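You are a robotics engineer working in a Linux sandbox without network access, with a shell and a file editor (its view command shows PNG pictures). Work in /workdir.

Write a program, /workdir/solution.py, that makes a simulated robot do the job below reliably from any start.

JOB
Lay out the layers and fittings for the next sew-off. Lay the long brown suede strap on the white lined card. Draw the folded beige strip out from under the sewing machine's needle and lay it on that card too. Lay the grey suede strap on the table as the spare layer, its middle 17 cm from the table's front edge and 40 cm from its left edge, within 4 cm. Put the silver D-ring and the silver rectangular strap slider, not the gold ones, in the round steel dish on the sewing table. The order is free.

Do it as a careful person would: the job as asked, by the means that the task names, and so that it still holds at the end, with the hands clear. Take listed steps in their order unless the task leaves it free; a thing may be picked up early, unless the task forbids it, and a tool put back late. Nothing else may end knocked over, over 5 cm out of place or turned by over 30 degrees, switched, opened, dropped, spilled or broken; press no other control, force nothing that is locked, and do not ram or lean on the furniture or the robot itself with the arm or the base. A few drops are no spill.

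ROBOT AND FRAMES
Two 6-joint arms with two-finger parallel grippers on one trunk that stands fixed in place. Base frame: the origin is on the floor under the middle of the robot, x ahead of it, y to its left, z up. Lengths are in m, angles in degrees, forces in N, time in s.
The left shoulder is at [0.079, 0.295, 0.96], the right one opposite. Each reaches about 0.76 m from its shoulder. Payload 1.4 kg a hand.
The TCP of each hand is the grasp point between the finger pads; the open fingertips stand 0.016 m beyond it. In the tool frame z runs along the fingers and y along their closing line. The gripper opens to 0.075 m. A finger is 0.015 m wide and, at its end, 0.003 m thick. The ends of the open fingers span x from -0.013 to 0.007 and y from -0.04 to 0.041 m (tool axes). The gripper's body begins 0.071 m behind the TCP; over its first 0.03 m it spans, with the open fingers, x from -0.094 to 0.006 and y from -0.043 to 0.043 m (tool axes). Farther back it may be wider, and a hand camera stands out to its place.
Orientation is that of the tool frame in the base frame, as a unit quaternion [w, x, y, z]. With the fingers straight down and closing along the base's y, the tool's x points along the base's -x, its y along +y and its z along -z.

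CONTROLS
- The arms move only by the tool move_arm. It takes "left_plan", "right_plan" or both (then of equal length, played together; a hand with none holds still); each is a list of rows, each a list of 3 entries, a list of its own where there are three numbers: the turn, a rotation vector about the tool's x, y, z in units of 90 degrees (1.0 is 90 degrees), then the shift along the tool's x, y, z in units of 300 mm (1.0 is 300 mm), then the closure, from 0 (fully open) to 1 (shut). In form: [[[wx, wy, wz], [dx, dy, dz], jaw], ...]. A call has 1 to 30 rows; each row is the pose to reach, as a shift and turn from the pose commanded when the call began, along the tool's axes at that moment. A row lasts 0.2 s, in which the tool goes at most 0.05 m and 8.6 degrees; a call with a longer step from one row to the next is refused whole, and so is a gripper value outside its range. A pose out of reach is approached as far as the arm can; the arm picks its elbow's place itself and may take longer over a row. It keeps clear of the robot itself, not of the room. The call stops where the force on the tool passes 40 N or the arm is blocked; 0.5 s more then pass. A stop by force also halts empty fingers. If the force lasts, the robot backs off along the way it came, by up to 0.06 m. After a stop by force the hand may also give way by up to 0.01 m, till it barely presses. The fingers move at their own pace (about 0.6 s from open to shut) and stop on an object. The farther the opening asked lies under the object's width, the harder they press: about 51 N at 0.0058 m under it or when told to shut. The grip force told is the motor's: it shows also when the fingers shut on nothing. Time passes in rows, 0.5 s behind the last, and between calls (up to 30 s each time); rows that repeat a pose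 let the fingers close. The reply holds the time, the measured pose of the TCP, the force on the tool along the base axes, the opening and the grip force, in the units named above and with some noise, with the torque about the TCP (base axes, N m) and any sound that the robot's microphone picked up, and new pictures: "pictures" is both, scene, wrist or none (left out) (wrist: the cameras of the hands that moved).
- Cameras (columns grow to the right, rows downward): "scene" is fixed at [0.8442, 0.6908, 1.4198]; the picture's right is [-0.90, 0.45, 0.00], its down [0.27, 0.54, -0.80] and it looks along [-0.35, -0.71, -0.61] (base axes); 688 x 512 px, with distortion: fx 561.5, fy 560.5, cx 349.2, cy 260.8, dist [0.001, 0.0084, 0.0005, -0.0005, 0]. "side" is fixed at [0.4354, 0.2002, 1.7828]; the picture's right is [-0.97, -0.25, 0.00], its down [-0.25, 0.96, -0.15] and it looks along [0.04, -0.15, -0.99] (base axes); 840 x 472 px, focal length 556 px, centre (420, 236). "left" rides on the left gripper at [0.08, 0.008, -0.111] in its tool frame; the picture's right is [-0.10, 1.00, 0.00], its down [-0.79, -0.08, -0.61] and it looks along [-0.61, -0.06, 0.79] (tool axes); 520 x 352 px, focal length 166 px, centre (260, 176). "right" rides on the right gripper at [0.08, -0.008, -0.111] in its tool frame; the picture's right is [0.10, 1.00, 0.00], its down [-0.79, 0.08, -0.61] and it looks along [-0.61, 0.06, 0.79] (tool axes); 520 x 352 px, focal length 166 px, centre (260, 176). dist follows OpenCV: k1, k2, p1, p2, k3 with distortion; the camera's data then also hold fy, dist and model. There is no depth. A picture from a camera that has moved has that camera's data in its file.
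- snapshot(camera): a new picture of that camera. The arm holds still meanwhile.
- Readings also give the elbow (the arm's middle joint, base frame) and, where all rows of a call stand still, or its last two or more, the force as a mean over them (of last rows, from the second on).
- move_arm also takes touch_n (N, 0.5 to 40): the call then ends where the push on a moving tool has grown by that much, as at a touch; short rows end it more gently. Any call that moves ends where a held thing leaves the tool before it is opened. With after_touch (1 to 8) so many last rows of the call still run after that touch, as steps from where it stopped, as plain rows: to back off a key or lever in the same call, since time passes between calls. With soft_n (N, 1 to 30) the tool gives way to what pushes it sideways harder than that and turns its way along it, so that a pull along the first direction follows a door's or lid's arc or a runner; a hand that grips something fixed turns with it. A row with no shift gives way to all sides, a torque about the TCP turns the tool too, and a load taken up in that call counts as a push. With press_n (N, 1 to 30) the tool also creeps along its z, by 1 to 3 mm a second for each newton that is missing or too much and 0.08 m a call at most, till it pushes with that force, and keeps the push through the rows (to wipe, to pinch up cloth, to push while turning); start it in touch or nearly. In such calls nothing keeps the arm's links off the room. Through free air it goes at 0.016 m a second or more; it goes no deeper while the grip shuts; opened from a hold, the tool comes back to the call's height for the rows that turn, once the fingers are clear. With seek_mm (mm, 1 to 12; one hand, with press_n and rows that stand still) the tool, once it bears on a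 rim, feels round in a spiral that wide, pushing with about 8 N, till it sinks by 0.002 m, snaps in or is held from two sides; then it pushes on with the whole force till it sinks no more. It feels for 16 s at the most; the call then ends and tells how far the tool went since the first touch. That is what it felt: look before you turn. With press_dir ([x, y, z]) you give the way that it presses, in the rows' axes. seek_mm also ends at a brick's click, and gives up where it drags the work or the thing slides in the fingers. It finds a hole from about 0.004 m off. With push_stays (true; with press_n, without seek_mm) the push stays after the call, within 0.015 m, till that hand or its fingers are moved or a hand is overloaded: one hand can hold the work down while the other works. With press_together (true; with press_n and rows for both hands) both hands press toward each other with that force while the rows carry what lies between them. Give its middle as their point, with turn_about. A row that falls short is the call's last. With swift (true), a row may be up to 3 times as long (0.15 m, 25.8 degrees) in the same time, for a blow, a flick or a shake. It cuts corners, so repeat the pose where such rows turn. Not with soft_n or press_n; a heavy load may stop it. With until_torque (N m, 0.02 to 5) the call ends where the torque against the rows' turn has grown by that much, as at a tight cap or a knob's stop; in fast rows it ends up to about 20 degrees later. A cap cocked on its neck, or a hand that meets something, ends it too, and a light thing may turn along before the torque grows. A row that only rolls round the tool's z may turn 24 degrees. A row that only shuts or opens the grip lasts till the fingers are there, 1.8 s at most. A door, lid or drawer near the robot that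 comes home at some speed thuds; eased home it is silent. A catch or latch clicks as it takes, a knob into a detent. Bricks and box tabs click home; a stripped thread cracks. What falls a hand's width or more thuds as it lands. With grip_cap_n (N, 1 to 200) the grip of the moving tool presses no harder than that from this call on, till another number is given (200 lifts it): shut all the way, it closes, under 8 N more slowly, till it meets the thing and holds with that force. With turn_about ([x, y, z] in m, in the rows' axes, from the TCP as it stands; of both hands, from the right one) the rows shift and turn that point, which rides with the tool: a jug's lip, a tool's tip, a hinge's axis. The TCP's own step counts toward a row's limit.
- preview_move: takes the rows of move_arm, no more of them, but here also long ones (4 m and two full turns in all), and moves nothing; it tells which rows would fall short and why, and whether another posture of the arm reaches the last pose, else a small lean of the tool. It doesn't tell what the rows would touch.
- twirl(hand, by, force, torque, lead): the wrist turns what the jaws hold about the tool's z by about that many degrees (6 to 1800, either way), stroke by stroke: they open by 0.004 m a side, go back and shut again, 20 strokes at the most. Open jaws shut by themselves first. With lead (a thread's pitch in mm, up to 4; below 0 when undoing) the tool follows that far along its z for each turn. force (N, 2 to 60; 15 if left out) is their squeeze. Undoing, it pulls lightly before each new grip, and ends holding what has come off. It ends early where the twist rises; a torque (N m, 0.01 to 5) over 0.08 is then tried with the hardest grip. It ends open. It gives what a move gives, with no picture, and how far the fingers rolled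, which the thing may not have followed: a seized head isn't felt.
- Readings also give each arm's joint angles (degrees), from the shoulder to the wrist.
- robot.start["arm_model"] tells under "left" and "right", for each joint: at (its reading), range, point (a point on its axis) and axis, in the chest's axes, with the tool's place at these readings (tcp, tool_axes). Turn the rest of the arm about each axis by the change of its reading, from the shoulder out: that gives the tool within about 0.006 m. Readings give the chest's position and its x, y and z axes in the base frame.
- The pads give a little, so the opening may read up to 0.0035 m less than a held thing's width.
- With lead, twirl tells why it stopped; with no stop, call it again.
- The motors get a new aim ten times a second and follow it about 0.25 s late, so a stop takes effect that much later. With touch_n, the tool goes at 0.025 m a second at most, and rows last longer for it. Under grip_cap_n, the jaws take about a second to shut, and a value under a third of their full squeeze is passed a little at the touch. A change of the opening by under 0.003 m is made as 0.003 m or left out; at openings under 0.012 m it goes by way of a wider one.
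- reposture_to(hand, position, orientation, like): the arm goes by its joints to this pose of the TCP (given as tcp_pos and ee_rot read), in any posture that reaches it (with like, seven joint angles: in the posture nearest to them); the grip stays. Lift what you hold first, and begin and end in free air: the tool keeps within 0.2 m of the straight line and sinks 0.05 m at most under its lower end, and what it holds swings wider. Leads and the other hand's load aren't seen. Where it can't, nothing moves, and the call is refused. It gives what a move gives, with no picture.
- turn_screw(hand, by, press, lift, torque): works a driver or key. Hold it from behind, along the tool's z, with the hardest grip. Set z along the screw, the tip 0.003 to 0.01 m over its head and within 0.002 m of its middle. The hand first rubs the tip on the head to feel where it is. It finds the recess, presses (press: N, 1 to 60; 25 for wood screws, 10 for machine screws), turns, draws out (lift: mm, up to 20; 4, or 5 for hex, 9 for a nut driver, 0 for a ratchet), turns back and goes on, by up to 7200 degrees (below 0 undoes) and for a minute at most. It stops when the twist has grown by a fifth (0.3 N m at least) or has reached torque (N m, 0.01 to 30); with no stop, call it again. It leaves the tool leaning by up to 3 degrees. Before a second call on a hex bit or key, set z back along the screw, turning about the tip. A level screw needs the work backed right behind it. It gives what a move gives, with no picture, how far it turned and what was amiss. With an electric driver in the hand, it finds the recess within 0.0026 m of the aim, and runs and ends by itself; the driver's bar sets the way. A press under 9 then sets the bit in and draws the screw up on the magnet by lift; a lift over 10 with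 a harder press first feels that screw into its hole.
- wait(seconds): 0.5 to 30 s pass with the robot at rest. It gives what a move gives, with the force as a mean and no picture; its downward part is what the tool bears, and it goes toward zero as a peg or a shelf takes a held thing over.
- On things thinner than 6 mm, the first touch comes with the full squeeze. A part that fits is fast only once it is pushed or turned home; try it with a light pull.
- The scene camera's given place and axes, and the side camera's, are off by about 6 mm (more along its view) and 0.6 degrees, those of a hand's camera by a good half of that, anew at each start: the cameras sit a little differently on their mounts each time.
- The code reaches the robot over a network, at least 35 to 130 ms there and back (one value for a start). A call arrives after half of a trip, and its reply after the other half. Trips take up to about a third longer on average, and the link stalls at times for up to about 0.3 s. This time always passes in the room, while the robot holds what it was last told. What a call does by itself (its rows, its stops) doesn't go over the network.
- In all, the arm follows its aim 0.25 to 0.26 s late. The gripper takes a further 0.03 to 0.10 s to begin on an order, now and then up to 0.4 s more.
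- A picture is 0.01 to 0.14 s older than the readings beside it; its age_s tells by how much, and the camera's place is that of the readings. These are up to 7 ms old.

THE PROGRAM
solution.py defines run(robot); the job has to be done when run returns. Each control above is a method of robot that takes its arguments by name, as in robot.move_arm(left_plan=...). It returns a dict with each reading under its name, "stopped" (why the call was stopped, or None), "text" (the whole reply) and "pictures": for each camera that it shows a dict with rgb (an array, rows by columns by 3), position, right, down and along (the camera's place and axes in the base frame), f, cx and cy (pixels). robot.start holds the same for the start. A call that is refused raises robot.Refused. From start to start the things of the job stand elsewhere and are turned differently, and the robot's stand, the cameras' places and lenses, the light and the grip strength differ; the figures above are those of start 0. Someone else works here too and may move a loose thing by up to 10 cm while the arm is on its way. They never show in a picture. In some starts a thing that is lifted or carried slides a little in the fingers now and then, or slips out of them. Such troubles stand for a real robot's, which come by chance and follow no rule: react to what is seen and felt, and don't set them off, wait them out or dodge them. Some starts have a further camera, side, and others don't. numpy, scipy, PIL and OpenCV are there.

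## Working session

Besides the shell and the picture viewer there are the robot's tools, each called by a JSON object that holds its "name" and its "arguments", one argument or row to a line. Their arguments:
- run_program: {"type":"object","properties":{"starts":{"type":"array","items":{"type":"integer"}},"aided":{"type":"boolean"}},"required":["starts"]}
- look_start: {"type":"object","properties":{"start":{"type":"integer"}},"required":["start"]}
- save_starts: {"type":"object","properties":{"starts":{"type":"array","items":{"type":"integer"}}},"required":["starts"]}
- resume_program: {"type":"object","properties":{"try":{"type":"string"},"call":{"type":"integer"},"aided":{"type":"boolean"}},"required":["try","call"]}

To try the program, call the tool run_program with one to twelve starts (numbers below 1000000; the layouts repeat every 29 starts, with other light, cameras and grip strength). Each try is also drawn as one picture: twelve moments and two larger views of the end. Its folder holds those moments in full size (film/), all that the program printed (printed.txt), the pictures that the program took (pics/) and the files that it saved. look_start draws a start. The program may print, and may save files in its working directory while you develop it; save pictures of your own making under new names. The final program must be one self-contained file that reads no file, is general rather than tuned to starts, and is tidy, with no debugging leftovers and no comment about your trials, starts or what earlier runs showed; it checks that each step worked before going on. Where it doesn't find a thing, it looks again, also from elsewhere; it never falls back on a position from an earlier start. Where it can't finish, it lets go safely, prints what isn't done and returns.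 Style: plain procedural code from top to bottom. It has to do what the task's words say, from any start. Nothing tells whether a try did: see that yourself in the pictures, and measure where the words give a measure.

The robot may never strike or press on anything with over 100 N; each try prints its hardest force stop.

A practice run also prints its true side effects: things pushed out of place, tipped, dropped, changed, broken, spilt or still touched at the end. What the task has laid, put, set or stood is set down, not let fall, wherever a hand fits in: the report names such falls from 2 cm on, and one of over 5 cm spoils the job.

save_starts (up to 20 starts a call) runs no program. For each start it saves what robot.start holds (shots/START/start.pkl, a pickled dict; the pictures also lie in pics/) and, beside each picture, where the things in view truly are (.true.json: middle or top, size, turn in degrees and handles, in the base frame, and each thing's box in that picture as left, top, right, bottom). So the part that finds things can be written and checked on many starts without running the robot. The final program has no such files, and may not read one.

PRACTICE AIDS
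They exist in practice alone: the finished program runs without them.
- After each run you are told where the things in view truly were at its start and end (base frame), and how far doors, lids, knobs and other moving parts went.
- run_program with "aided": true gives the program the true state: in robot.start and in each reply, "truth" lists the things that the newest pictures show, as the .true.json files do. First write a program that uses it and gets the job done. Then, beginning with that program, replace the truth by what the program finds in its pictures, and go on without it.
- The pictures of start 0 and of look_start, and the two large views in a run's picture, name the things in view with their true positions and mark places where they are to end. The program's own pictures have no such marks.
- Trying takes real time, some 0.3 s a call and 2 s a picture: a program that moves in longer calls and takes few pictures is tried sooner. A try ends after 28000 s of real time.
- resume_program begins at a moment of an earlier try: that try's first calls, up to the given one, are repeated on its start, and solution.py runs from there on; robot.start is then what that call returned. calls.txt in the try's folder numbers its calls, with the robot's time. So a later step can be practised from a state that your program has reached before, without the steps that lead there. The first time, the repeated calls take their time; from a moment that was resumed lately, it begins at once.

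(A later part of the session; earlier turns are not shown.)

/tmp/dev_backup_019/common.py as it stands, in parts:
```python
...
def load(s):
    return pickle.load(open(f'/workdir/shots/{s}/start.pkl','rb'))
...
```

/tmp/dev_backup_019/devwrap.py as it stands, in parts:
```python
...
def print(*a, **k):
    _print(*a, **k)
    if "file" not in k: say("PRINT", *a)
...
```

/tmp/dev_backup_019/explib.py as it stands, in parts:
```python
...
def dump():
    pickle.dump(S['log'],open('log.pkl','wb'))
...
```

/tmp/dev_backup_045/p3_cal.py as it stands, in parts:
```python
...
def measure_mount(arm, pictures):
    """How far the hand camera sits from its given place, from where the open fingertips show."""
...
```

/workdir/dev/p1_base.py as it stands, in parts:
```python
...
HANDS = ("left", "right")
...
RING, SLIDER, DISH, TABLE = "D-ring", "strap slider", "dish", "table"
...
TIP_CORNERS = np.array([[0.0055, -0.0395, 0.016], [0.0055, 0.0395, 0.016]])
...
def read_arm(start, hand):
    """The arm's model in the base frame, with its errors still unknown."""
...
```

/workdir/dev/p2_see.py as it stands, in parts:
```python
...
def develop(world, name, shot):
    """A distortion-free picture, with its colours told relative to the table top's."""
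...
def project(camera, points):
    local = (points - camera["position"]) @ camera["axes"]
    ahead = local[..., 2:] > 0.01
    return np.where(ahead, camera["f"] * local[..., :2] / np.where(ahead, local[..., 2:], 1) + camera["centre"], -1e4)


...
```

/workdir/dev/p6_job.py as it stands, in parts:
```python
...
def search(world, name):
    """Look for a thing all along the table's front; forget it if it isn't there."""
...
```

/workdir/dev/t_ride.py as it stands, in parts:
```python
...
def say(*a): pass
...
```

```bash
cd /workdir/runs; for d in 052_*; do echo $d; grep -E "rides|HELD" $d/say.txt | cut -c1-60 | tr '\n' ';'; echo; done; head -70 052_start324/say.txt | cut -c1-230; cat ../dev/p3_cal.py
```

```text
052_start324
288 HELD brown strap;290   rides [0.92 0.09] 5632 [12.13 10.38  9.26];298   rides [0.07 0.85] 7323 [12.4  12.39 11.37];330 HELD grey strap;332   rides [0.45 0.28] 5689 [2.11 1.87 1.68];340   rides [0.15 0.4 ] 7339 [2.29 2.29 1.85];359   rides [0. 0.] 0 [0. 0. 0.];392   rides [0. 0.] 0 [0. 0. 0.];426   rides [0. 0.] 0 [0. 0. 0.];474   rides [ 0.04 -0.1 ] 8289 [ 9.66 12.54  6.36];521   rides [ 0.09 -0.08] 8257 [10.07 12.51  6.8 ];568   rides [ 0.09 -0.09] 8300 [ 9.46 12.54  6.44];
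052_start325
141 HELD brown strap;143   rides [0.88 0.17] 5782 [11.17 10.22  8.47];151   rides [0.32 0.9 ] 7322 [12.69 11.06 11.64];182 HELD grey strap;184   rides [0.42 0.27] 5653 [1.92 2.17 1.38];192   rides [0.12 0.56] 7252 [2.03 2.61 1.67];248 HELD beige strip;250   rides [0.05 0.6 ] 5624 [6.95 9.03 6.7 ];258   rides [0.07 0.41] 5706 [7.8  9.55 8.3 ];
052_start326
141 HELD brown strap;143   rides [0.91 0.39] 5729 [9.59 9.66 8.45];150   rides [0.2  0.95] 7355 [12.13 12.24 11.4 ];179 HELD grey strap;181   rides [0.21 0.03] 2572 [2.96 1.41 1.17];188   rides [0.03 0.23] 4290 [3.35 2.36 1.49];239 HELD beige strip;241   rides [-0.1   0.77] 4817 [6.03 8.75 5.48];248   rides [-0.07  0.75] 5808 [7.57 8.09 7.47];
052_start327
152 HELD brown strap;154   rides [0.92 0.1 ] 5704 [11.45  9.87  8.46];162   rides [0.14 0.92] 7316 [11.82 11.47 10.99];192 HELD grey strap;194   rides [0.51 0.22] 5746 [1.83 1.91 1.64];202   rides [0.19 0.59] 7302 [1.92 2.39 1.71];252 HELD beige strip;254   rides [0.48 0.32] 5734 [6.06 8.28 6.87];261   rides [-0.    0.83] 6248 [6.7  7.67 6.7 ];
36 miss 0.52
36   find scene dish (array([ 0.486, -0.318, -0.16 ]), np.float64(0.9))
36   find right dish (array([ 0.458, -0.307, -0.029]), 0.59)
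36   find left dish (array([ 0.49 , -0.314, -0.055]), np.float64(0.8))
36   find side dish (array([ 0.49 , -0.314, -0.055]), np.float64(0.93))
36   find left dish (array([ 0.49 , -0.314, -0.055]), 0.0)
36   find left dish (array([ 0.49 , -0.314, -0.055]), 0.0)
36   find left dish (array([ 0.49 , -0.314, -0.055]), 0.0)
36   find left dish (array([ 0.49 , -0.314, -0.055]), np.float64(0.8))
36   find left dish (array([ 0.49 , -0.314, -0.055]), 0.49)
36   find right dish (array([ 0.49 , -0.314, -0.055]), np.float64(0.77))
36   find right dish (array([ 0.474, -0.312, -0.134]), np.float64(0.84))
36   find right dish (array([ 0.474, -0.312, -0.134]), 0.54)
36   find right dish (array([ 0.474, -0.312, -0.134]), 0.75)
36   find right dish (array([ 0.474, -0.312, -0.134]), 0.42)
36   find scene dish (array([ 0.491, -0.319, -0.081]), np.float64(0.9))
36   find side dish (array([ 0.491, -0.319, -0.081]), np.float64(0.93))
36 strip end [ 0.6923 -0.1082 -0.0029] 0.8588602390038894 [ 0.364 -0.664]
36 {'card': array([ 0.424, -0.013,  2.681]), 'brown strap': array([0.501, 0.152, 0.068]), 'grey strap': array([ 0.482,  0.341, -0.085]), 'D-ring': array([ 0.362, -0.296,  2.589]), 'strap slider': array([ 0.465, -0.141,  0.416]), '
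36 ===== D-ring
36 pinch D-ring right cost 0.2 tilt 5 offset -0.000
39   find right dish (array([ 0.463, -0.302, -0.055]), np.float64(0.7))
39   find right D-ring (array([ 0.356, -0.299,  2.537]), 0.81)
39 pinch D-ring right cost 0.9 tilt 29 offset -0.000
51 STOP stopped in row 1 (right hand): the force on the tool passed its limit at 42 N (the readings are from after the stop); the commanded pose is now the measured one
51 SHORT []
53 PRINT Mishap: the right hand was stopped (stopped in row 1 (right hand): the force on the tool passed its limit at 42 N (the readings are from after the stop); the commanded pose is now the measured one).
60   find right dish (array([ 0.459, -0.324, -0.081]), np.float64(0.75))
60   in dish D-ring (array([ 0.501, -0.342,  1.07 ]), 0.41)
60   find right D-ring (array([ 0.359, -0.299,  2.589]), 0.88)
63   find right dish (array([ 0.459, -0.324, -0.081]), np.float64(0.56))
63   in dish D-ring (array([ 0.417, -0.365,  2.301]), 0.39)
63   find right D-ring (array([ 0.35 , -0.294,  2.589]), 0.79)
66   find right dish (array([ 0.459, -0.324, -0.081]), np.float64(0.58))
66   in dish D-ring (array([ 0.454, -0.283,  3.95 ]), 0.37)
66   find right D-ring (array([ 0.361, -0.307,  2.458]), 0.86)
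66 ===== D-ring
66 pinch D-ring right cost 0.9 tilt 25 offset -0.000
69   find right dish (array([ 0.459, -0.324, -0.081]), 0.22)
70   find scene dish (array([ 0.491, -0.319, -0.081]), np.float64(0.9))
70   find right D-ring (array([ 0.364, -0.306,  2.51 ]), 0.83)
70 pinch D-ring right cost 0.6 tilt 10 offset -0.000
81 touch [-0.0012  0.0005  0.0078] 6 0.032
83 gap 0.0015 55.0 [ 0.0006 -0.0024  0.0087]
83 PRINT Mishap: the fingers missed the D-ring.
90   find right D-ring (array([ 0.357, -0.303,  2.458]), 0.89)
93   find right D-ring (array([ 0.348, -0.3  ,  2.406]), 0.82)
96   find right D-ring (array([ 0.361, -0.312,  2.458]), 0.87)
96 ===== D-ring
96 pinch D-ring right cost 1.2 tilt 5 offset -0.000
99   find right dish (array([ 0.491, -0.319, -0.081]), 0.55)
99   find right D-ring (array([ 0.36 , -0.309,  2.458]), 0.81)
99 pinch D-ring right cost 1.2 tilt 10 offset -0.000
110 touch [ 0.0008 -0.0003  0.0078] 6 0.034
112 gap 0.0015 55.5 [ 0.0013 -0.0026  0.0089]
112 PRINT Mishap: the fingers missed the D-ring.
119   find right D-ring (array([ 0.359, -0.305,  2.484]), 0.88)
122   find right D-ring (array([ 0.35 , -0.301,  2.484]), 0.81)
125   find right D-ring (array([ 0.362, -0.313,  2.379]), 0.86)
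125 ===== D-ring
125 pinch D-ring right cost 1.8 tilt 5 offset -0.000
128   find right dish (array([ 0.491, -0.319, -0.081]), 0.57)
128   find right D-ring (array([ 0.361, -0.312,  2.458]), 0.82)
128 pinch D-ring right cost 1.9 tilt 14 offset -0.000
138 touch [ 0.0004 -0.0012  0.008 ] 5 0.028
140 gap 0.0015 54.7 [ 0.0024 -0.0038  0.0091]
140 PRINT Mishap: the fingers missed the D-ring.
147   find right D-ring (array([ 0.361, -0.31 ,  2.458]), 0.89)
150   find right D-ring (array([ 0.352, -0.305,  2.458]), 0.82)
153   find right D-ring (array([ 0.364, -0.318,  2.458]), 0.87)
# ---------------------------------------------------------------- the table, and the errors of arms and cameras

def find_table(world, pictures):
    """The table's rough place: the rectangle of its size that holds most of its colour and least floor."""
    step, best = 0.01, (-np.inf, None)
    cells = tuple(int(side / step) for side in TABLE_SIZE)
    for yaw in np.arange(-80, 81, 2.5) * DEG:
        evidence = 0
        for picture in pictures:
            view = top_view(world, picture, np.array([0, 0, yaw]), (-0.1, -1.5), (1.6, 1.5), step, TABLE_Z)
            sharpness = np.minimum(1, 0.003 / pixel_size(view["camera"], view["points"]))
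            floor = (view["colours"][..., 0] < -0.3) & (view["colours"][..., 1] > 0.1)
            evidence = evidence + (is_bare(view["colours"]) - 0.6 * floor - 0.02) * view["seen"] * sharpness
        sums = cv2.boxFilter(evidence, -1, cells, anchor=(0, cells[1] - 1), normalize=False, borderType=cv2.BORDER_CONSTANT)
        cell = np.unravel_index(sums[:, :80].argmax(), sums[:, :80].shape)
        if sums[cell] > best[0]:
            best = sums[cell], np.append(view["points"][cell][:2], yaw)
    return best[1]


def outline(name):
    """Spots along a sheet's edges, or the table's front and left edge, and the inward normals there."""
    if name == TABLE:
        corners, spacing = np.array([[0.6, 0], [0, 0], [0, -1.2]]), 0.025
    else:
        corners, spacing = np.array(SIZE[name]) / 2 * [[1, 1], [-1, 1], [-1, -1], [1, -1], [1, 1]], 0.008
    spots, normals = [], []
    for start, end in zip(corners, corners[1:]):
        length = np.linalg.norm(end - start)
        along = (end - start) / length
        for distance in np.arange(0.8 * spacing, length - spacing / 2, spacing):
            spots.append(start + distance * along)
            normals.append([-along[1], along[0]])
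    return np.array(spots), np.array(normals)


def sight_edges(world, picture, name, place, within):
    """The pixels at which a thing's edges show, within so many pixels of where they are expected."""
    camera, (spots, normals) = camera_of(world, picture), outline(name)
    pixels, inner, beside = (project(camera, at_height(to_base(place, spots + shift), TABLE_Z + TOP[name]))
                             for shift in (0, 0.001 * normals, 0.001 * normals[:, ::-1]))
    across = (beside - pixels)[:, ::-1] * [1, -1]
    across *= (np.sign((across * (inner - pixels)).sum(1)) / (np.linalg.norm(across, axis=1) + 1e-9))[:, None]
    offsets = np.arange(-within - 2, within + 2.1, 0.5)
    colours, seen = sample_at(picture, pixels[:, None] + offsets[:, None] * across[:, None])
    wanted = COLOUR[name] * COLOUR_WEIGHT
    step = (colours[:, 8:] - colours[:, :-8]) * COLOUR_WEIGHT / np.linalg.norm(wanted)
    share = step @ wanted / np.linalg.norm(wanted)
    good = seen[:, 8:] & seen[:, :-8] & (share > 0.45) & (np.linalg.norm(step, axis=-1) < 1.2 * share)
    good &= is_bare(colours[:, 8:]) if name == TABLE else is_bare(colours[:, :-8]) & (share < 1.6)
    slope = (colours[:, 5:-3] - colours[:, 3:-5]) * COLOUR_WEIGHT @ wanted * good
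    peak = np.clip(slope.argmax(1), 1, slope.shape[1] - 2)
    before, top, after = (slope[np.arange(len(peak)), peak + k] for k in (-1, 0, 1))
    offset = offsets[4 + peak] + np.clip(0.25 * (before - after) / np.minimum(before - 2 * top + after, -1e-9), -0.25, 0.25)
    found = (before > 0) & (top > 0) & (after > 0)
    return {"name": name, "spots": spots[found], "across": across[found], "pixels": (pixels + offset[:, None] * across)[found]}


def adjust(world, pictures, sightings, tolerance):
    """Fit the errors of arms and cameras, and the places of table and sheets, to the sighted edges."""
    unknowns = [(world[name], np.array([1.0, 1.0, 3.0])) for name in (TABLE, CARD, BROWN, GREY) if name in world]
    free = 3 * len(unknowns)
    for arm in world["arms"].values():
        unknowns += [(arm["joint error"], np.full(6, 0.05)), (arm["shift"], np.full(3, 0.025))]
    unknowns += [(error, np.repeat([0.01, 0.008], 3)) for error in world["camera errors"].values()]
    spread = np.concatenate([scale for _, scale in unknowns])

    def misses(values):
        for (target, _), part in zip(unknowns, np.split(values, np.cumsum([len(scale) for _, scale in unknowns]))):
            target[:] = part
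        parts = []
        for picture, edges in zip(pictures, sightings):
            camera = camera_of(world, picture)
            for edge in edges:
                points = at_height(to_base(world[edge["name"]], edge["spots"]), TABLE_Z + TOP[edge["name"]])
                parts.append(((project(camera, points) - edge["pixels"]) * edge["across"]).sum(1))
        return np.concatenate(parts)

    values = np.concatenate([target for target, _ in unknowns])
    prior = np.diag(1 / spread ** 2)
    for scale in tolerance * np.array([4, 2, 1, 1]):
        miss = misses(values)
        jacobian = np.array([misses(values + change) - miss for change in 1e-6 * np.eye(len(values))]) / 1e-6
        weight = 0.15 / (1 + (miss / scale) ** 2)
        pull = prior[:, free:] @ values[free:]
        values = values - np.linalg.solve(jacobian * weight @ jacobian.T + prior, jacobian @ (weight * miss) + pull)
    misses(values)  # leaves the fitted values in the world
    say("miss", np.median(np.abs(misses(values))).round(2)) if tolerance < 1 else 0


def measure_mount(arm, pictures):
    """How far the hand camera sits from its given place, from where the open fingertips show."""
    brightest = np.max([np.exp(picture["colours"][..., 0]) for picture in pictures], 0)
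    camera = dict(pictures[0])
    rows, targets = [0.2 * np.eye(3)], [np.zeros(3)]
    for corner in TIP_CORNERS:
        low = project(camera, corner).astype(int) - 14
        window = cv2.resize(brightest[low[1]:low[1] + 29, low[0]:low[0] + 29], None, fx=4, fy=4, interpolation=cv2.INTER_CUBIC)
        _, labels = cv2.connectedComponents((window < 0.55 * np.median(window[:20])).astype(np.uint8))
        row, column = np.nonzero(labels == labels[-1, window[-1].argmin()])
        if row.min() > 4:
            pixel = low + (np.array([column[row < row.min() + 6].mean(), row.min()]) + 0.5) / 4 - 0.5
            ray = camera["axes"] @ np.append((pixel - camera["centre"]) / camera["f"], 1)
            rows.append(np.eye(3) - np.outer(ray, ray) / (ray @ ray))
            targets.append(rows[-1] @ (corner - camera["position"]))
    arm["mount error"] = np.linalg.lstsq(np.vstack(rows), np.concatenate(targets), rcond=None)[0]


def note_best(world, name, finds, within):
    """Note the place on which most of these finds of a thing agree, from the best of them."""
    finds = [found for found in finds if found]

    def support(found):
        near = [other for other in finds if np.linalg.norm(other["place"][:2] - found["place"][:2]) < within]
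        return found["score"] + sum(other["score"] - 0.4 for other in near)

    if finds:
        world[name] = max(finds, key=support)["place"].copy()


def calibrate(world, pictures):
    """Learn the errors of arms and cameras from pictures of the table's edges, the card and the straps.

    The grey strap has the floor's colour, so it is looked for only when the table's edges are well known.
    """
    for hand in HANDS:
        measure_mount(world["arms"][hand], [picture for picture in pictures if picture["name"] == hand])
    sightings = [[sight_edges(world, picture, TABLE, world[TABLE], 22)] for picture in pictures]
    for names in ((CARD, BROWN), (GREY,)):
        for name in names:
            finds = [find(world, picture, name) for picture in pictures]
            note_best(world, name, finds, 0.05)
            for picture, edges, found in zip(pictures, sightings, finds):
                if found and found["score"] > 0.4 and np.linalg.norm(found["place"][:2] - world[name][:2]) < 0.09:
                    place = np.append(found["place"][:2], world[name][2] + wrap(found["place"][2] - world[name][2], np.pi))
                    edges.append(sight_edges(world, picture, name, place, 6))
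        adjust(world, pictures, sightings, 3.0)
    names = [name for name in (TABLE, CARD, BROWN, GREY) if name in world]
    for within in (7, 3):
        sightings = [[sight_edges(world, picture, name, world[name], within) for name in names] for picture in pictures]
        adjust(world, pictures, sightings, within / 5)
```

View /workdir/runs/052_start324/film.png

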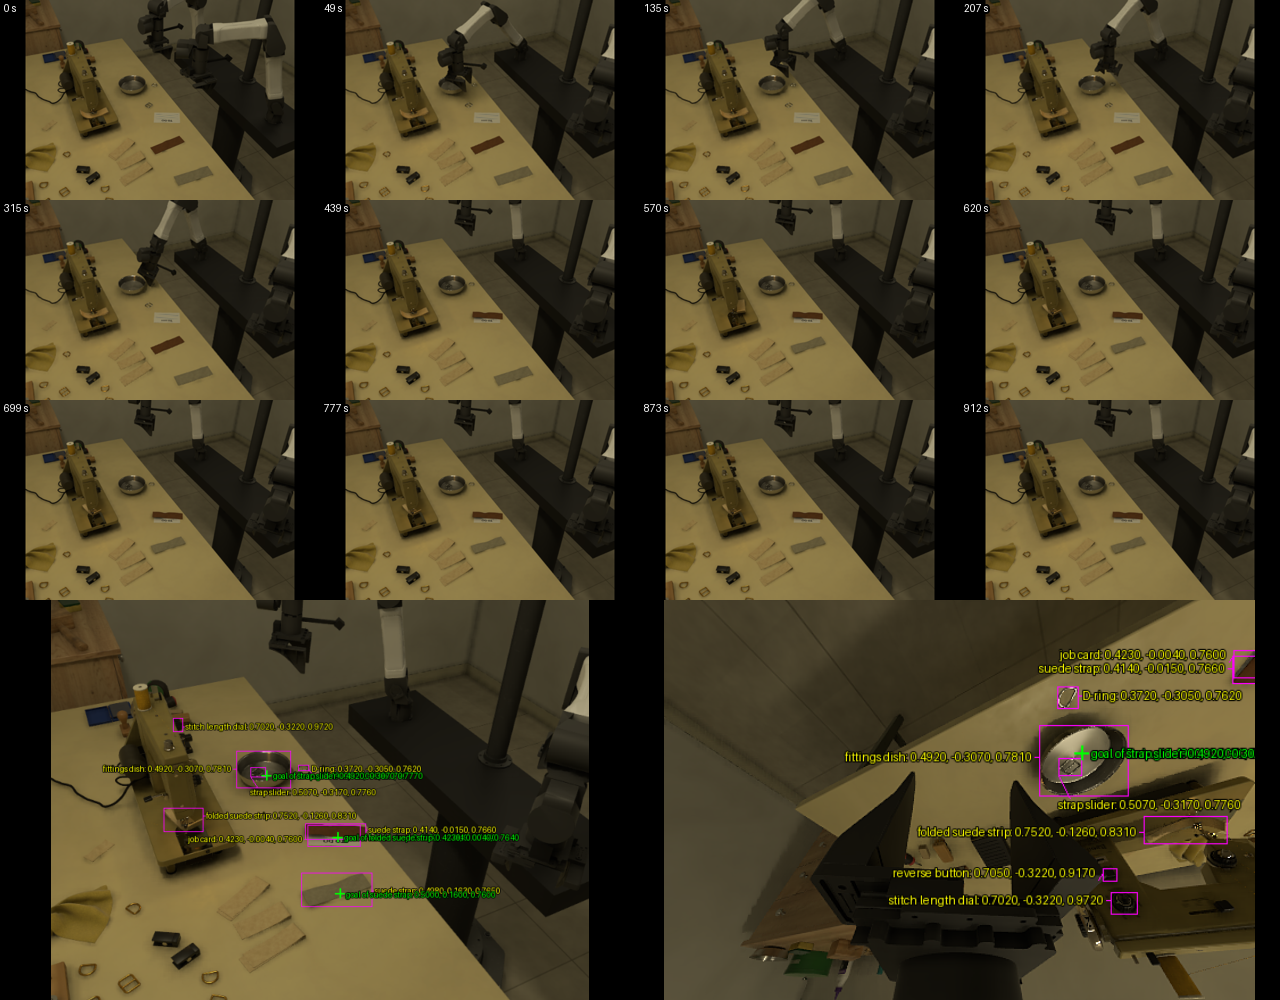

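```bash
cd /workdir/dev; cat t_survey.py; grep -h " miss " ../runs/04*/say.txt ../runs/05*/say.txt ../runs/03*/say.txt | awk '{print $3}' | sort -n | uniq -c | tr '\n' ' '; python3 - <<'EOF'
import pickle,numpy as np
np.set_printoptions(suppress=True,precision=3,linewidth=200)
for r in ('052_start324','052_start327'):
    L=pickle.load(open('/workdir/runs/%s/log.pkl'%r,'rb'))
    w=[l[3] for l in L if l[3]][-1]
    for h in ('left','right'): a=w['arms'][h]; print(r,h,np.degrees(a['joint error']),a['shift']*1000,a['mount error']*1000)
    print(w['camera errors'],w['table'])
EOF
```

```text
# t_survey.py TAG [runs...] : replay the survey of logged runs, compare with the layout's truth
from t_see import *
import re, os, multiprocessing as mp
cv2.setNumThreads(1)
np.set_printoptions(linewidth=200,suppress=True)
def pack(run):
    f='/tmp/sv_%s.pkl'%os.path.basename(run)
    if not os.path.exists(f):
        L=pickle.load(open(run+'/log.pkl','rb')); T=open(run+'/say.txt').read()
        m=re.search(r'(\d+) miss ',T)
        if not m: return None
        items=[]; rd=L[0][2]
        for l in L[1:int(m.group(1))]:
            if 'left_tcp_pos' in l[2]: rd=l[2]
            if l[0]=='snapshot': items.append((rd,)+tuple(l[2]['pictures'].items())[0])
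        pickle.dump((L[0][2],items),open(f,'wb'))
    return pickle.load(open(f,'rb'))
def one(run):
    s=int(re.search(r'start(\d+)',run).group(1))
    try: got=pack(run)
    except Exception as e: return None
    if not got: return None
    d,items=got; shots=d['pictures']
    w={'reading':d,'arms':{h:read_arm(d,h) for h in HANDS},'camera errors':{n:np.zeros(6) for n in shots if n not in HANDS}}
    for names in (['scene'],shots,shots):
        ps=[develop(w,n,shots[n]) for n in names]; w[TABLE]=find_table(w,ps)
    note_best(w,DISH,[find(w,p,DISH) for p in ps if p['name'] not in HANDS],0.05)
    for rd,c,sh in items:
        w['reading']=rd; ps.append(develop(w,c,sh))
    tr=places(s%29); tr[TABLE]=mkworld(load(s%29),s%29)['table']; rough=w[TABLE].copy()
    calibrate(w,ps)
    g=[find_sheet(w,p,GREY) for p in ps]
    good=[f['score'] for f in g if np.linalg.norm(f['place'][:2]-tr[GREY][:2])<0.08]; bad=[f['score'] for f in g if np.linalg.norm(f['place'][:2]-tr[GREY][:2])>=0.08]
    e=lambda n:'%3d'%(np.linalg.norm(to_local(w[TABLE],w[n])-to_local(tr[TABLE],tr[n]))*1000) if n in w else ' --'
    return '%s L%-2d %s card %s brown %s grey %s | rough %s | good %s bad %s'%(os.path.basename(run).replace('start',''),s%29,'S' if 'side' in shots else '-',e(CARD),e(BROWN),e(GREY),(to_local(tr[TABLE],rough)*1000).round(),np.sort(good)[::-1][:3].round(2),np.sort(bad)[::-1][:2].round(2))
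if __name__=='__main__':
    runs=sorted(r for p in sys.argv[2:] for r in glob.glob('/workdir/runs/'+p+'*'))
    with mp.Pool(2) as P, open('/tmp/survey_%s.txt'%sys.argv[1],'w') as f:
        for r in P.imap(one,runs):
            if r: print(r,file=f,flush=True)
      1 0.36       2 0.37       2 0.38       3 0.39       7 0.4       6 0.41       9 0.42       3 0.43       4 0.44       4 0.45       6 0.46       2 0.47       9 0.48       4 0.49       1 0.5       6 0.51       1 0.52       1 0.53       2 0.54       2 0.55       1 0.56       2 0.57       1 0.58 052_start324 left [ 0.48   0.861 -0.577 -0.544  0.188  1.152] [-1.054 -4.551  6.712] [-0.888  1.254 -0.726]
052_start324 right [-1.747  0.134  1.741  0.369 -2.156 -3.233] [ -4.253 -10.387  11.886] [-13.968   4.24   17.239]
{'scene': array([0.003, 0.006, 0.001, 0.003, 0.006, 0.004]), 'side': array([-0.007,  0.004, -0.   , -0.002, -0.005,  0.005])} [ 0.33   0.557 -0.003]
052_start327 left [ 0.214  0.961 -0.46   1.759  0.271  2.062] [ 3.106 -3.557  6.009] [ 3.294 -2.524  0.668]
052_start327 right [ 0.246  1.306  1.162  1.642 -0.756  1.27 ] [  9.725 -13.253   7.357] [ 3.413 -2.053 -3.453]
{'scene': array([ 0.005,  0.003, -0.005,  0.   ,  0.001,  0.002]), 'side': array([-0.001,  0.002,  0.002, -0.002,  0.   ,  0.005])} [ 0.323  0.559 -0.001]
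```

```bash
cd /workdir/dev; cat > t_mount.py <<'EOF'
import t_ride as T, pickle, glob, sys, re, os, numpy as np, cv2
from t_ride import *
np.set_printoptions(suppress=True,precision=1,linewidth=200)
def pack(run):
    f='/tmp/mt_%s.pkl'%os.path.basename(run)
    if not os.path.exists(f):
        L=pickle.load(open(run+'/log.pkl','rb')); m=re.search(r'(\d+) miss ',open(run+'/say.txt').read())
        d=L[0][2]; shots=d['pictures']
        w={'reading':d,'arms':{h:read_arm(d,h) for h in HANDS},'camera errors':{n:np.zeros(6) for n in shots if n not in HANDS}}
        snaps=[l for l in L[1:int(m.group(1))] if l[3]]
        w[TABLE]=snaps[0][3][TABLE]
        out={h:[develop(w,h,shots[h])] for h in HANDS}
        for l in L[1:int(m.group(1))]:
            if 'left_tcp_pos' in l[2]: w['reading']=l[2]
            if l[0]=='snapshot' and l[1]['camera'] in HANDS: c=l[1]['camera']; out[c].append(develop(w,c,l[2]['pictures'][c]))
        for h in HANDS:
            for p in out[h]: p['colours']=p['colours'][:220].astype(np.float16); del p['free']
        pickle.dump(out,open(f,'wb'))
    out=pickle.load(open(f,'rb'))
    for h in HANDS:
        for p in out[h]: p['colours']=p['colours'].astype(np.float32)
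    return out
if __name__=='__main__':
    ps=pack('/workdir/runs/052_start324')['right']
    rows=[]
    for corner in TIP_CORNERS:
        low=project(ps[0],corner).astype(int)-14
        ims=[np.exp(p['colours'][...,0]) for p in ps]; ims.append(np.max(ims,0))
        rows.append(np.hstack([cv2.resize(np.clip(im[low[1]-6:low[1]+35,low[0]-6:low[0]+35]*200,0,255).astype(np.uint8),None,fx=5,fy=5,interpolation=cv2.INTER_NEAREST) for im in ims]))
    cv2.imwrite('/tmp/v.png',np.vstack(rows))
EOF
python3 t_mount.py; df -h /tmp /workdir | tail -2; ls /workdir/runs/*/log.pkl | wc -l
```

```text
/dev/vda        252G   15G   67G  19% /
/dev/vda        252G   15G   67G  19% /
170
```

View /tmp/v.png

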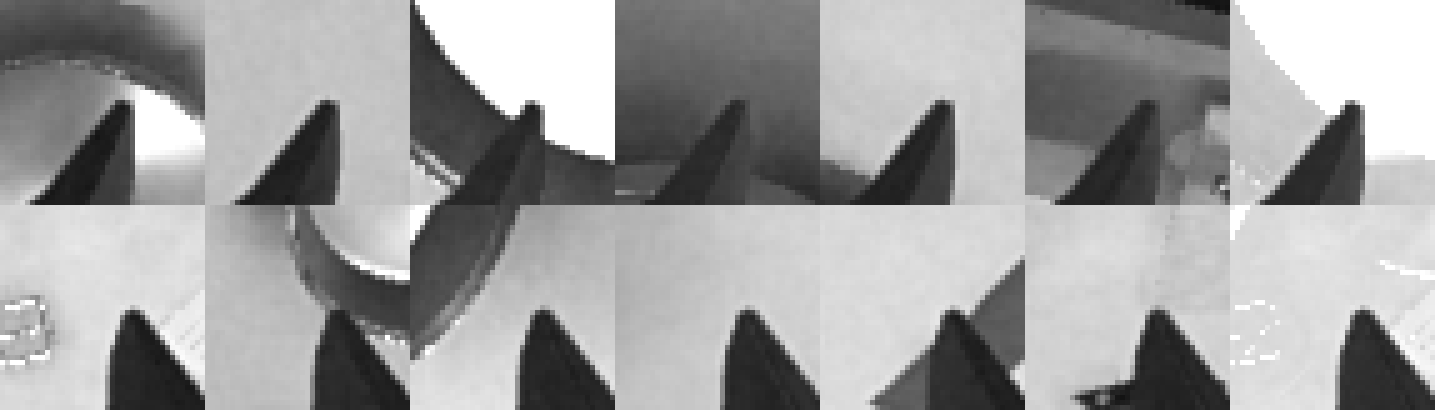

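```bash
cd /workdir/dev; cat > t_mount2.py <<'EOF'
from t_mount import *
import multiprocessing as mp
def tips(pictures,mode):
    br=np.exp([p['colours'][...,0] for p in pictures]); out=[]
    br={'old':br.max(0),'cap':np.minimum(br.max(0),1.0),'cap.8':np.minimum(br.max(0),0.8),'p75':np.minimum(np.sort(br,0)[-2],1)}[mode]
    for corner in TIP_CORNERS:
        exp=project(pictures[0],corner); low=exp.astype(int)-14
        window=cv2.resize(br[low[1]:low[1]+29,low[0]:low[0]+29],None,fx=4,fy=4,interpolation=cv2.INTER_CUBIC)
        _,labels=cv2.connectedComponents((window<0.55*np.median(window[:20])).astype(np.uint8))
        row,column=np.nonzero(labels==labels[-1,window[-1].argmin()])
        out.append(low+(np.array([column[row<row.min()+6].mean(),row.min()])+0.5)/4-0.5-exp if row.min()>4 else [np.nan]*2)
    return np.ravel(out)
def one(run):
    try: ps=pack(run)
    except Exception as e: return []
    res=[]
    for h in HANDS:
        a={}; measure_mount(a,ps[h])
        res.append((os.path.basename(run),h,a['mount error']*1000,{m:tips(ps[h],m) for m in ('old','cap','cap.8','p75')}))
    return res
if __name__=='__main__':
    with mp.Pool(2) as P: R=sum(P.map(one,sorted(os.path.dirname(f) for f in glob.glob('/workdir/runs/*/log.pkl'))),[])
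    pickle.dump(R,open('/tmp/mount.pkl','wb'))
    print(len(R)); E=np.array([r[2] for r in R]); print('mount mean',E.mean(0),'sd',E.std(0),'norm pct',np.percentile(np.linalg.norm(E,axis=1),[50,90,99,100]))
    for m in R[0][3]:
        X=np.array([r[3][m] for r in R]); D=X[:,:2]-X[:,2:]
        print(m,'nan',np.isnan(X).any(1).sum(),'mean',np.nanmean(X,0),'sd',np.nanstd(X,0),'max',np.nanmax(abs(X),0),'diff mean',np.nanmean(D,0),'sd',np.nanstd(D,0),'max',np.nanmax(abs(D),0))
    for r in R:
        if not abs(r[3]['old']-r[3]['cap']).max()<1 or np.linalg.norm(r[2])>9: print(r[0],r[1],r[2],r[3]['old'],r[3]['cap'],r[3]['p75'])
EOF
time python3 t_mount2.py
```

```text
294
mount mean [0.2 0.1 0.3] sd [2.7 2.2 2.8] norm pct [ 3.7  6.1  8.5 22.6]
old nan 0 mean [-0.2  0.3 -0.1  0.3] sd [2.8 2.7 2.9 2.6] max [13.9  9.5  9.3  9.2] diff mean [-0.1 -0. ] sd [2.6 0.7] max [19.2  9.3]
cap nan 0 mean [-0.1  0.5 -0.1  0.5] sd [2.7 2.6 2.9 2.6] max [9.2 9.7 9.3 9.5] diff mean [-0.1  0. ] sd [2.4 0.5] max [6.8 1.8]
cap.8 nan 0 mean [-0.2  0.8 -0.   0.8] sd [2.7 2.6 2.9 2.6] max [9.3 9.9 9.4 9.7] diff mean [-0.2  0. ] sd [2.4 0.5] max [6.9 1.5]
p75 nan 0 mean [-0.1  0.4 -0.1  0.4] sd [2.7 2.6 2.9 2.6] max [9.2 9.4 9.4 9.2] diff mean [-0.1 -0. ] sd [2.4 0.4] max [6.8 1.3]
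031_start218 right [ 3.2 -0.9 -2.3] [ 2.2  2.2 -0.8  1.5] [ 1.9  3.5 -0.8  1.7] [ 2.1  2.5 -0.9  1.5]
031_start219 right [0.8 4.  0.3] [-4.8  0.4 -4.7  0.7] [-5.   1.7 -4.7  1. ] [-5.   1.7 -4.8  0.7]
032_start229 right [-1.  -0.7  0.7] [ 0.5 -0.   1.4 -1. ] [ 0.4  0.2  1.2 -0. ] [ 0.8  0.2  1.1 -0. ]
043_start266 right [-3.4  0.5  4.5] [-2.6 -1.   2.  -0.6] [-2.8 -0.   2.  -0.3] [-2.6 -1.   2.1 -0.6]
049_start321 right [-4.5 -0.1 -1.3] [ 0.1 -5.6  1.2 -5.1] [-0.  -5.6  1.3 -4.1] [ 0.  -5.6  1.2 -4.9]
052_start324 right [-14.    4.2  17.2] [-13.9  -9.5   5.3  -0.3] [ 3.3 -0.3  5.3 -0.3] [ 3.4 -0.5  5.3 -0.3]
052_start327 right [ 3.4 -2.1 -3.5] [3.9 1.5 0.  1.4] [3.6 2.5 0.  1.7] [3.9 1.5 0.  1.4]
real	0m27.693s
user	0m43.646s
sys	0m6.108s
```

```bash
cd /workdir/dev && ls && wc -l p*.py && cat p3_cal.py
```

```text
backup_032
backup_033
backup_038
backup_043
build.sh
calfit.py
calfit2.py
calls.py
cj.py
common.py
devwrap.py
e1.py
e2.py
ed.py
edgefit.py
endv.py
explib.py
feat.py
final.py
final_044.py
fstat.py
gaps.py
geo.py
jj.py
jumps.py
kin.py
mkfit.py
out
ov.py
p1_base.py
p2_see.py
p3_cal.py
p4_move.py
p5_plan.py
p6_job.py
perr.py
pics.py
press.py
rep.py
resume.py
score.py
sv.py
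t_body.py
t_bow.py
t_cal.py
t_cam.py
t_col.py
t_d.py
t_d2.py
t_d3.py
t_dish.py
t_end.py
t_end10.py
t_end2.py
t_end3.py
t_end5.py
t_end6.py
t_end7.py
t_end8.py
t_end9.py
t_far.py
t_fit.py
t_fit2.py
t_fit3.py
t_fit4.py
t_fitheld.py
t_g.py
t_held.py
t_lift.py
t_look7.py
t_mount.py
t_mount2.py
t_near.py
t_plan.py
t_plan2.py
t_reach.py
t_reg.py
t_ride.py
t_ride2.py
t_see.py
t_share.py
t_skew.py
t_strip.py
t_strip2.py
t_strip3.py
t_survey.py
t_sway.py
t_table.py
t_vis.py
tdstat.py
tips.py
trf.py
trk.py
truepose.py
tv.py
x1.py
x2.py
x3.py
x4.py
x5.py
x5a.py
x6.py
x7.py
x8.py
x_noside.py
xa.py
xb.py
xc.py
xlib.py
zoom.py
zz.py
  194 p1_base.py
  352 p2_see.py
  143 p3_cal.py
  242 p4_move.py
  135 p5_plan.py
  423 p6_job.py
   18 perr.py
   11 pics.py
   29 press.py
 1547 total
# ---------------------------------------------------------------- the table, and the errors of arms and cameras

def find_table(world, pictures):
    """The table's rough place: the rectangle of its size that holds most of its colour and least floor."""
    step, best = 0.01, (-np.inf, None)
    cells = tuple(int(side / step) for side in TABLE_SIZE)
    for yaw in np.arange(-80, 81, 2.5) * DEG:
        evidence = 0
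        for picture in pictures:
            view = top_view(world, picture, np.array([0, 0, yaw]), (-0.1, -1.5), (1.6, 1.5), step, TABLE_Z)
            sharpness = np.minimum(1, 0.003 / pixel_size(view["camera"], view["points"]))
            floor = (view["colours"][..., 0] < -0.3) & (view["colours"][..., 1] > 0.1)
            evidence = evidence + (is_bare(view["colours"]) - 0.6 * floor - 0.02) * view["seen"] * sharpness
        sums = cv2.boxFilter(evidence, -1, cells, anchor=(0, cells[1] - 1), normalize=False, borderType=cv2.BORDER_CONSTANT)
        cell = np.unravel_index(sums[:, :80].argmax(), sums[:, :80].shape)
        if sums[cell] > best[0]:
            best = sums[cell], np.append(view["points"][cell][:2], yaw)
    return best[1]


def outline(name):
    """Spots along a sheet's edges, or the table's front and left edge, and the inward normals there."""
    if name == TABLE:
        corners, spacing = np.array([[0.6, 0], [0, 0], [0, -1.2]]), 0.025
    else:
        corners, spacing = np.array(SIZE[name]) / 2 * [[1, 1], [-1, 1], [-1, -1], [1, -1], [1, 1]], 0.008
    spots, normals = [], []
    for start, end in zip(corners, corners[1:]):
        length = np.linalg.norm(end - start)
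        along = (end - start) / length
        for distance in np.arange(0.8 * spacing, length - spacing / 2, spacing):
            spots.append(start + distance * along)
            normals.append([-along[1], along[0]])
    return np.array(spots), np.array(normals)


def sight_edges(world, picture, name, place, within):
    """The pixels at which a thing's edges show, within so many pixels of where they are expected."""
    camera, (spots, normals) = camera_of(world, picture), outline(name)
    pixels, inner, beside = (project(camera, at_height(to_base(place, spots + shift), TABLE_Z + TOP[name]))
                             for shift in (0, 0.001 * normals, 0.001 * normals[:, ::-1]))
    across = (beside - pixels)[:, ::-1] * [1, -1]
    across *= (np.sign((across * (inner - pixels)).sum(1)) / (np.linalg.norm(across, axis=1) + 1e-9))[:, None]
    offsets = np.arange(-within - 2, within + 2.1, 0.5)
    colours, seen = sample_at(picture, pixels[:, None] + offsets[:, None] * across[:, None])
    wanted = COLOUR[name] * COLOUR_WEIGHT
    step = (colours[:, 8:] - colours[:, :-8]) * COLOUR_WEIGHT / np.linalg.norm(wanted)
    share = step @ wanted / np.linalg.norm(wanted)
    good = seen[:, 8:] & seen[:, :-8] & (share > 0.45) & (np.linalg.norm(step, axis=-1) < 1.2 * share)
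    good &= is_bare(colours[:, 8:]) if name == TABLE else is_bare(colours[:, :-8]) & (share < 1.6)
    slope = (colours[:, 5:-3] - colours[:, 3:-5]) * COLOUR_WEIGHT @ wanted * good
    peak = np.clip(slope.argmax(1), 1, slope.shape[1] - 2)
    before, top, after = (slope[np.arange(len(peak)), peak + k] for k in (-1, 0, 1))
    offset = offsets[4 + peak] + np.clip(0.25 * (before - after) / np.minimum(before - 2 * top + after, -1e-9), -0.25, 0.25)
    found = (before > 0) & (top > 0) & (after > 0)
    return {"name": name, "spots": spots[found], "across": across[found], "pixels": (pixels + offset[:, None] * across)[found]}


def adjust(world, pictures, sightings, tolerance):
    """Fit the errors of arms and cameras, and the places of table and sheets, to the sighted edges."""
    unknowns = [(world[name], np.array([1.0, 1.0, 3.0])) for name in (TABLE, CARD, BROWN, GREY) if name in world]
    free = 3 * len(unknowns)
    for arm in world["arms"].values():
        unknowns += [(arm["joint error"], np.full(6, 0.05)), (arm["shift"], np.full(3, 0.025))]
    unknowns += [(error, np.repeat([0.01, 0.008], 3)) for error in world["camera errors"].values()]
    spread = np.concatenate([scale for _, scale in unknowns])

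    def misses(values):
        for (target, _), part in zip(unknowns, np.split(values, np.cumsum([len(scale) for _, scale in unknowns]))):
            target[:] = part
        parts = []
        for picture, edges in zip(pictures, sightings):
            camera = camera_of(world, picture)
            for edge in edges:
                points = at_height(to_base(world[edge["name"]], edge["spots"]), TABLE_Z + TOP[edge["name"]])
                parts.append(((project(camera, points) - edge["pixels"]) * edge["across"]).sum(1))
        return np.concatenate(parts)

    values = np.concatenate([target for target, _ in unknowns])
    prior = np.diag(1 / spread ** 2)
    for scale in tolerance * np.array([4, 2, 1, 1]):
        miss = misses(values)
        jacobian = np.array([misses(values + change) - miss for change in 1e-6 * np.eye(len(values))]) / 1e-6
        weight = 0.15 / (1 + (miss / scale) ** 2)
        pull = prior[:, free:] @ values[free:]
        values = values - np.linalg.solve(jacobian * weight @ jacobian.T + prior, jacobian @ (weight * miss) + pull)
    misses(values)  # leaves the fitted values in the world
    say("miss", np.median(np.abs(misses(values))).round(2)) if tolerance < 1 else 0


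def measure_mount(arm, pictures):
    """How far the hand camera sits from its given place, from where the open fingertips show."""
    brightest = np.max([np.exp(picture["colours"][..., 0]) for picture in pictures], 0)
    camera = dict(pictures[0])
    rows, targets = [0.2 * np.eye(3)], [np.zeros(3)]
    for corner in TIP_CORNERS:
        low = project(camera, corner).astype(int) - 14
        window = cv2.resize(brightest[low[1]:low[1] + 29, low[0]:low[0] + 29], None, fx=4, fy=4, interpolation=cv2.INTER_CUBIC)
        _, labels = cv2.connectedComponents((window < 0.55 * np.median(window[:20])).astype(np.uint8))
        row, column = np.nonzero(labels == labels[-1, window[-1].argmin()])
        if row.min() > 4:
            pixel = low + (np.array([column[row < row.min() + 6].mean(), row.min()]) + 0.5) / 4 - 0.5
            ray = camera["axes"] @ np.append((pixel - camera["centre"]) / camera["f"], 1)
            rows.append(np.eye(3) - np.outer(ray, ray) / (ray @ ray))
            targets.append(rows[-1] @ (corner - camera["position"]))
    arm["mount error"] = np.linalg.lstsq(np.vstack(rows), np.concatenate(targets), rcond=None)[0]


def note_best(world, name, finds, within):
    """Note the place on which most of these finds of a thing agree, from the best of them."""
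    finds = [found for found in finds if found]

    def support(found):
        near = [other for other in finds if np.linalg.norm(other["place"][:2] - found["place"][:2]) < within]
        return found["score"] + sum(other["score"] - 0.4 for other in near)

    if finds:
        world[name] = max(finds, key=support)["place"].copy()


def calibrate(world, pictures):
    """Learn the errors of arms and cameras from pictures of the table's edges, the card and the straps.

    The grey strap has the floor's colour, so it is looked for only when the table's edges are well known.
    """
    for hand in HANDS:
        measure_mount(world["arms"][hand], [picture for picture in pictures if picture["name"] == hand])
    sightings = [[sight_edges(world, picture, TABLE, world[TABLE], 22)] for picture in pictures]
    for names in ((CARD, BROWN), (GREY,)):
        for name in names:
            finds = [find(world, picture, name) for picture in pictures]
            note_best(world, name, finds, 0.05)
            for picture, edges, found in zip(pictures, sightings, finds):
                if found and found["score"] > 0.4 and np.linalg.norm(found["place"][:2] - world[name][:2]) < 0.09:
                    place = np.append(found["place"][:2], world[name][2] + wrap(found["place"][2] - world[name][2], np.pi))
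                    edges.append(sight_edges(world, picture, name, place, 6))
        adjust(world, pictures, sightings, 3.0)
    names = [name for name in (TABLE, CARD, BROWN, GREY) if name in world]
    for within in (7, 3):
        sightings = [[sight_edges(world, picture, name, world[name], within) for name in names] for picture in pictures]
        adjust(world, pictures, sightings, within / 5)
```

```bash
cd /workdir/dev && cat t_mount2.py; cat ed.py; cat final.py; cat build.sh
```

```text
from t_mount import *
import multiprocessing as mp
def tips(pictures,mode):
    br=np.exp([p['colours'][...,0] for p in pictures]); out=[]
    br={'old':br.max(0),'cap':np.minimum(br.max(0),1.0),'cap.8':np.minimum(br.max(0),0.8),'p75':np.minimum(np.sort(br,0)[-2],1)}[mode]
    for corner in TIP_CORNERS:
        exp=project(pictures[0],corner); low=exp.astype(int)-14
        window=cv2.resize(br[low[1]:low[1]+29,low[0]:low[0]+29],None,fx=4,fy=4,interpolation=cv2.INTER_CUBIC)
        _,labels=cv2.connectedComponents((window<0.55*np.median(window[:20])).astype(np.uint8))
        row,column=np.nonzero(labels==labels[-1,window[-1].argmin()])
        out.append(low+(np.array([column[row<row.min()+6].mean(),row.min()])+0.5)/4-0.5-exp if row.min()>4 else [np.nan]*2)
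    return np.ravel(out)
def one(run):
    try: ps=pack(run)
    except Exception as e: return []
    res=[]
    for h in HANDS:
        a={}; measure_mount(a,ps[h])
        res.append((os.path.basename(run),h,a['mount error']*1000,{m:tips(ps[h],m) for m in ('old','cap','cap.8','p75')}))
    return res
if __name__=='__main__':
    with mp.Pool(2) as P: R=sum(P.map(one,sorted(os.path.dirname(f) for f in glob.glob('/workdir/runs/*/log.pkl'))),[])
    pickle.dump(R,open('/tmp/mount.pkl','wb'))
    print(len(R)); E=np.array([r[2] for r in R]); print('mount mean',E.mean(0),'sd',E.std(0),'norm pct',np.percentile(np.linalg.norm(E,axis=1),[50,90,99,100]))
    for m in R[0][3]:
        X=np.array([r[3][m] for r in R]); D=X[:,:2]-X[:,2:]
        print(m,'nan',np.isnan(X).any(1).sum(),'mean',np.nanmean(X,0),'sd',np.nanstd(X,0),'max',np.nanmax(abs(X),0),'diff mean',np.nanmean(D,0),'sd',np.nanstd(D,0),'max',np.nanmax(abs(D),0))
    for r in R:
        if not abs(r[3]['old']-r[3]['cap']).max()<1 or np.linalg.norm(r[2])>9: print(r[0],r[1],r[2],r[3]['old'],r[3]['cap'],r[3]['p75'])
import re
def sub(f,a,b):
    s=open(f).read(); assert s.count(a)==1,(f,a,s.count(a)); open(f,'w').write(s.replace(a,b))
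def subfn(f,name,new):
    s=open(f).read(); m=re.search(r'^def %s\(.*?(?=^def |^# -----|\Z)'%name,s,re.S|re.M); assert m,name
    open(f,'w').write(s[:m.start()]+(new.strip('\n')+'\n\n\n' if new else '')+s[m.end():])
# builds the clean program: python3 final.py [out]
import re,sys,ast
src=''.join(open('/workdir/dev/'+f).read() for f in ('p1_base.py','p2_see.py','p3_cal.py','p4_move.py','p5_plan.py','p6_job.py'))
src=''.join(l for l in src.splitlines(True) if not re.match(r'\s*(say\(|DEV[\[.])',l)).rstrip()+'\n'
out=sys.argv[1] if sys.argv[1:] else '/workdir/solution.py'
open(out,'w').write(src); tree=ast.parse(src)
loads=[n.id for n in ast.walk(tree) if isinstance(n,ast.Name) and isinstance(n.ctx,ast.Load)]
top=set()
for n in tree.body:
    names=[n.name] if isinstance(n,ast.FunctionDef) else [a.asname or a.name for a in n.names] if isinstance(n,(ast.Import,ast.ImportFrom)) else [m.id for m in ast.walk(n) if isinstance(m,ast.Name) and isinstance(m.ctx,ast.Store)]
    top|=set(names)
    for x in names:
        if x not in loads and x!='run': print('unused',x)
import builtins
for f in tree.body:
    if isinstance(f,ast.FunctionDef):
        st={m.id for m in ast.walk(f) if isinstance(m,ast.Name) and isinstance(m.ctx,ast.Store)}|{m.arg for m in ast.walk(f) if isinstance(m,ast.arg)}|{m.name for m in ast.walk(f) if isinstance(m,(ast.FunctionDef,ast.ExceptHandler)) and m is not f and m.name}
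        ld={m.id for m in ast.walk(f) if isinstance(m,ast.Name) and isinstance(m.ctx,ast.Load)}
        for x in st-ld-{'_'}: print('unused local',f.name,x)
        for x in ld-st-top-set(dir(builtins)): print('UNDEFINED',f.name,x)
        for x in st&top: print('shadows',f.name,x)
L=src.split('\n')
print(len(L),'lines; longest',max(map(len,L)),'; over 130:',sum(len(l)>130 for l in L), '; triple blanks',len(re.findall(r'\n\n\n\n',src)))
#!/bin/bash
cd /workdir/dev
cat p1_base.py p2_see.py p3_cal.py p4_move.py p5_plan.py p6_job.py "$@" devwrap.py > ../solution.py
python3 -m py_compile ../solution.py
```

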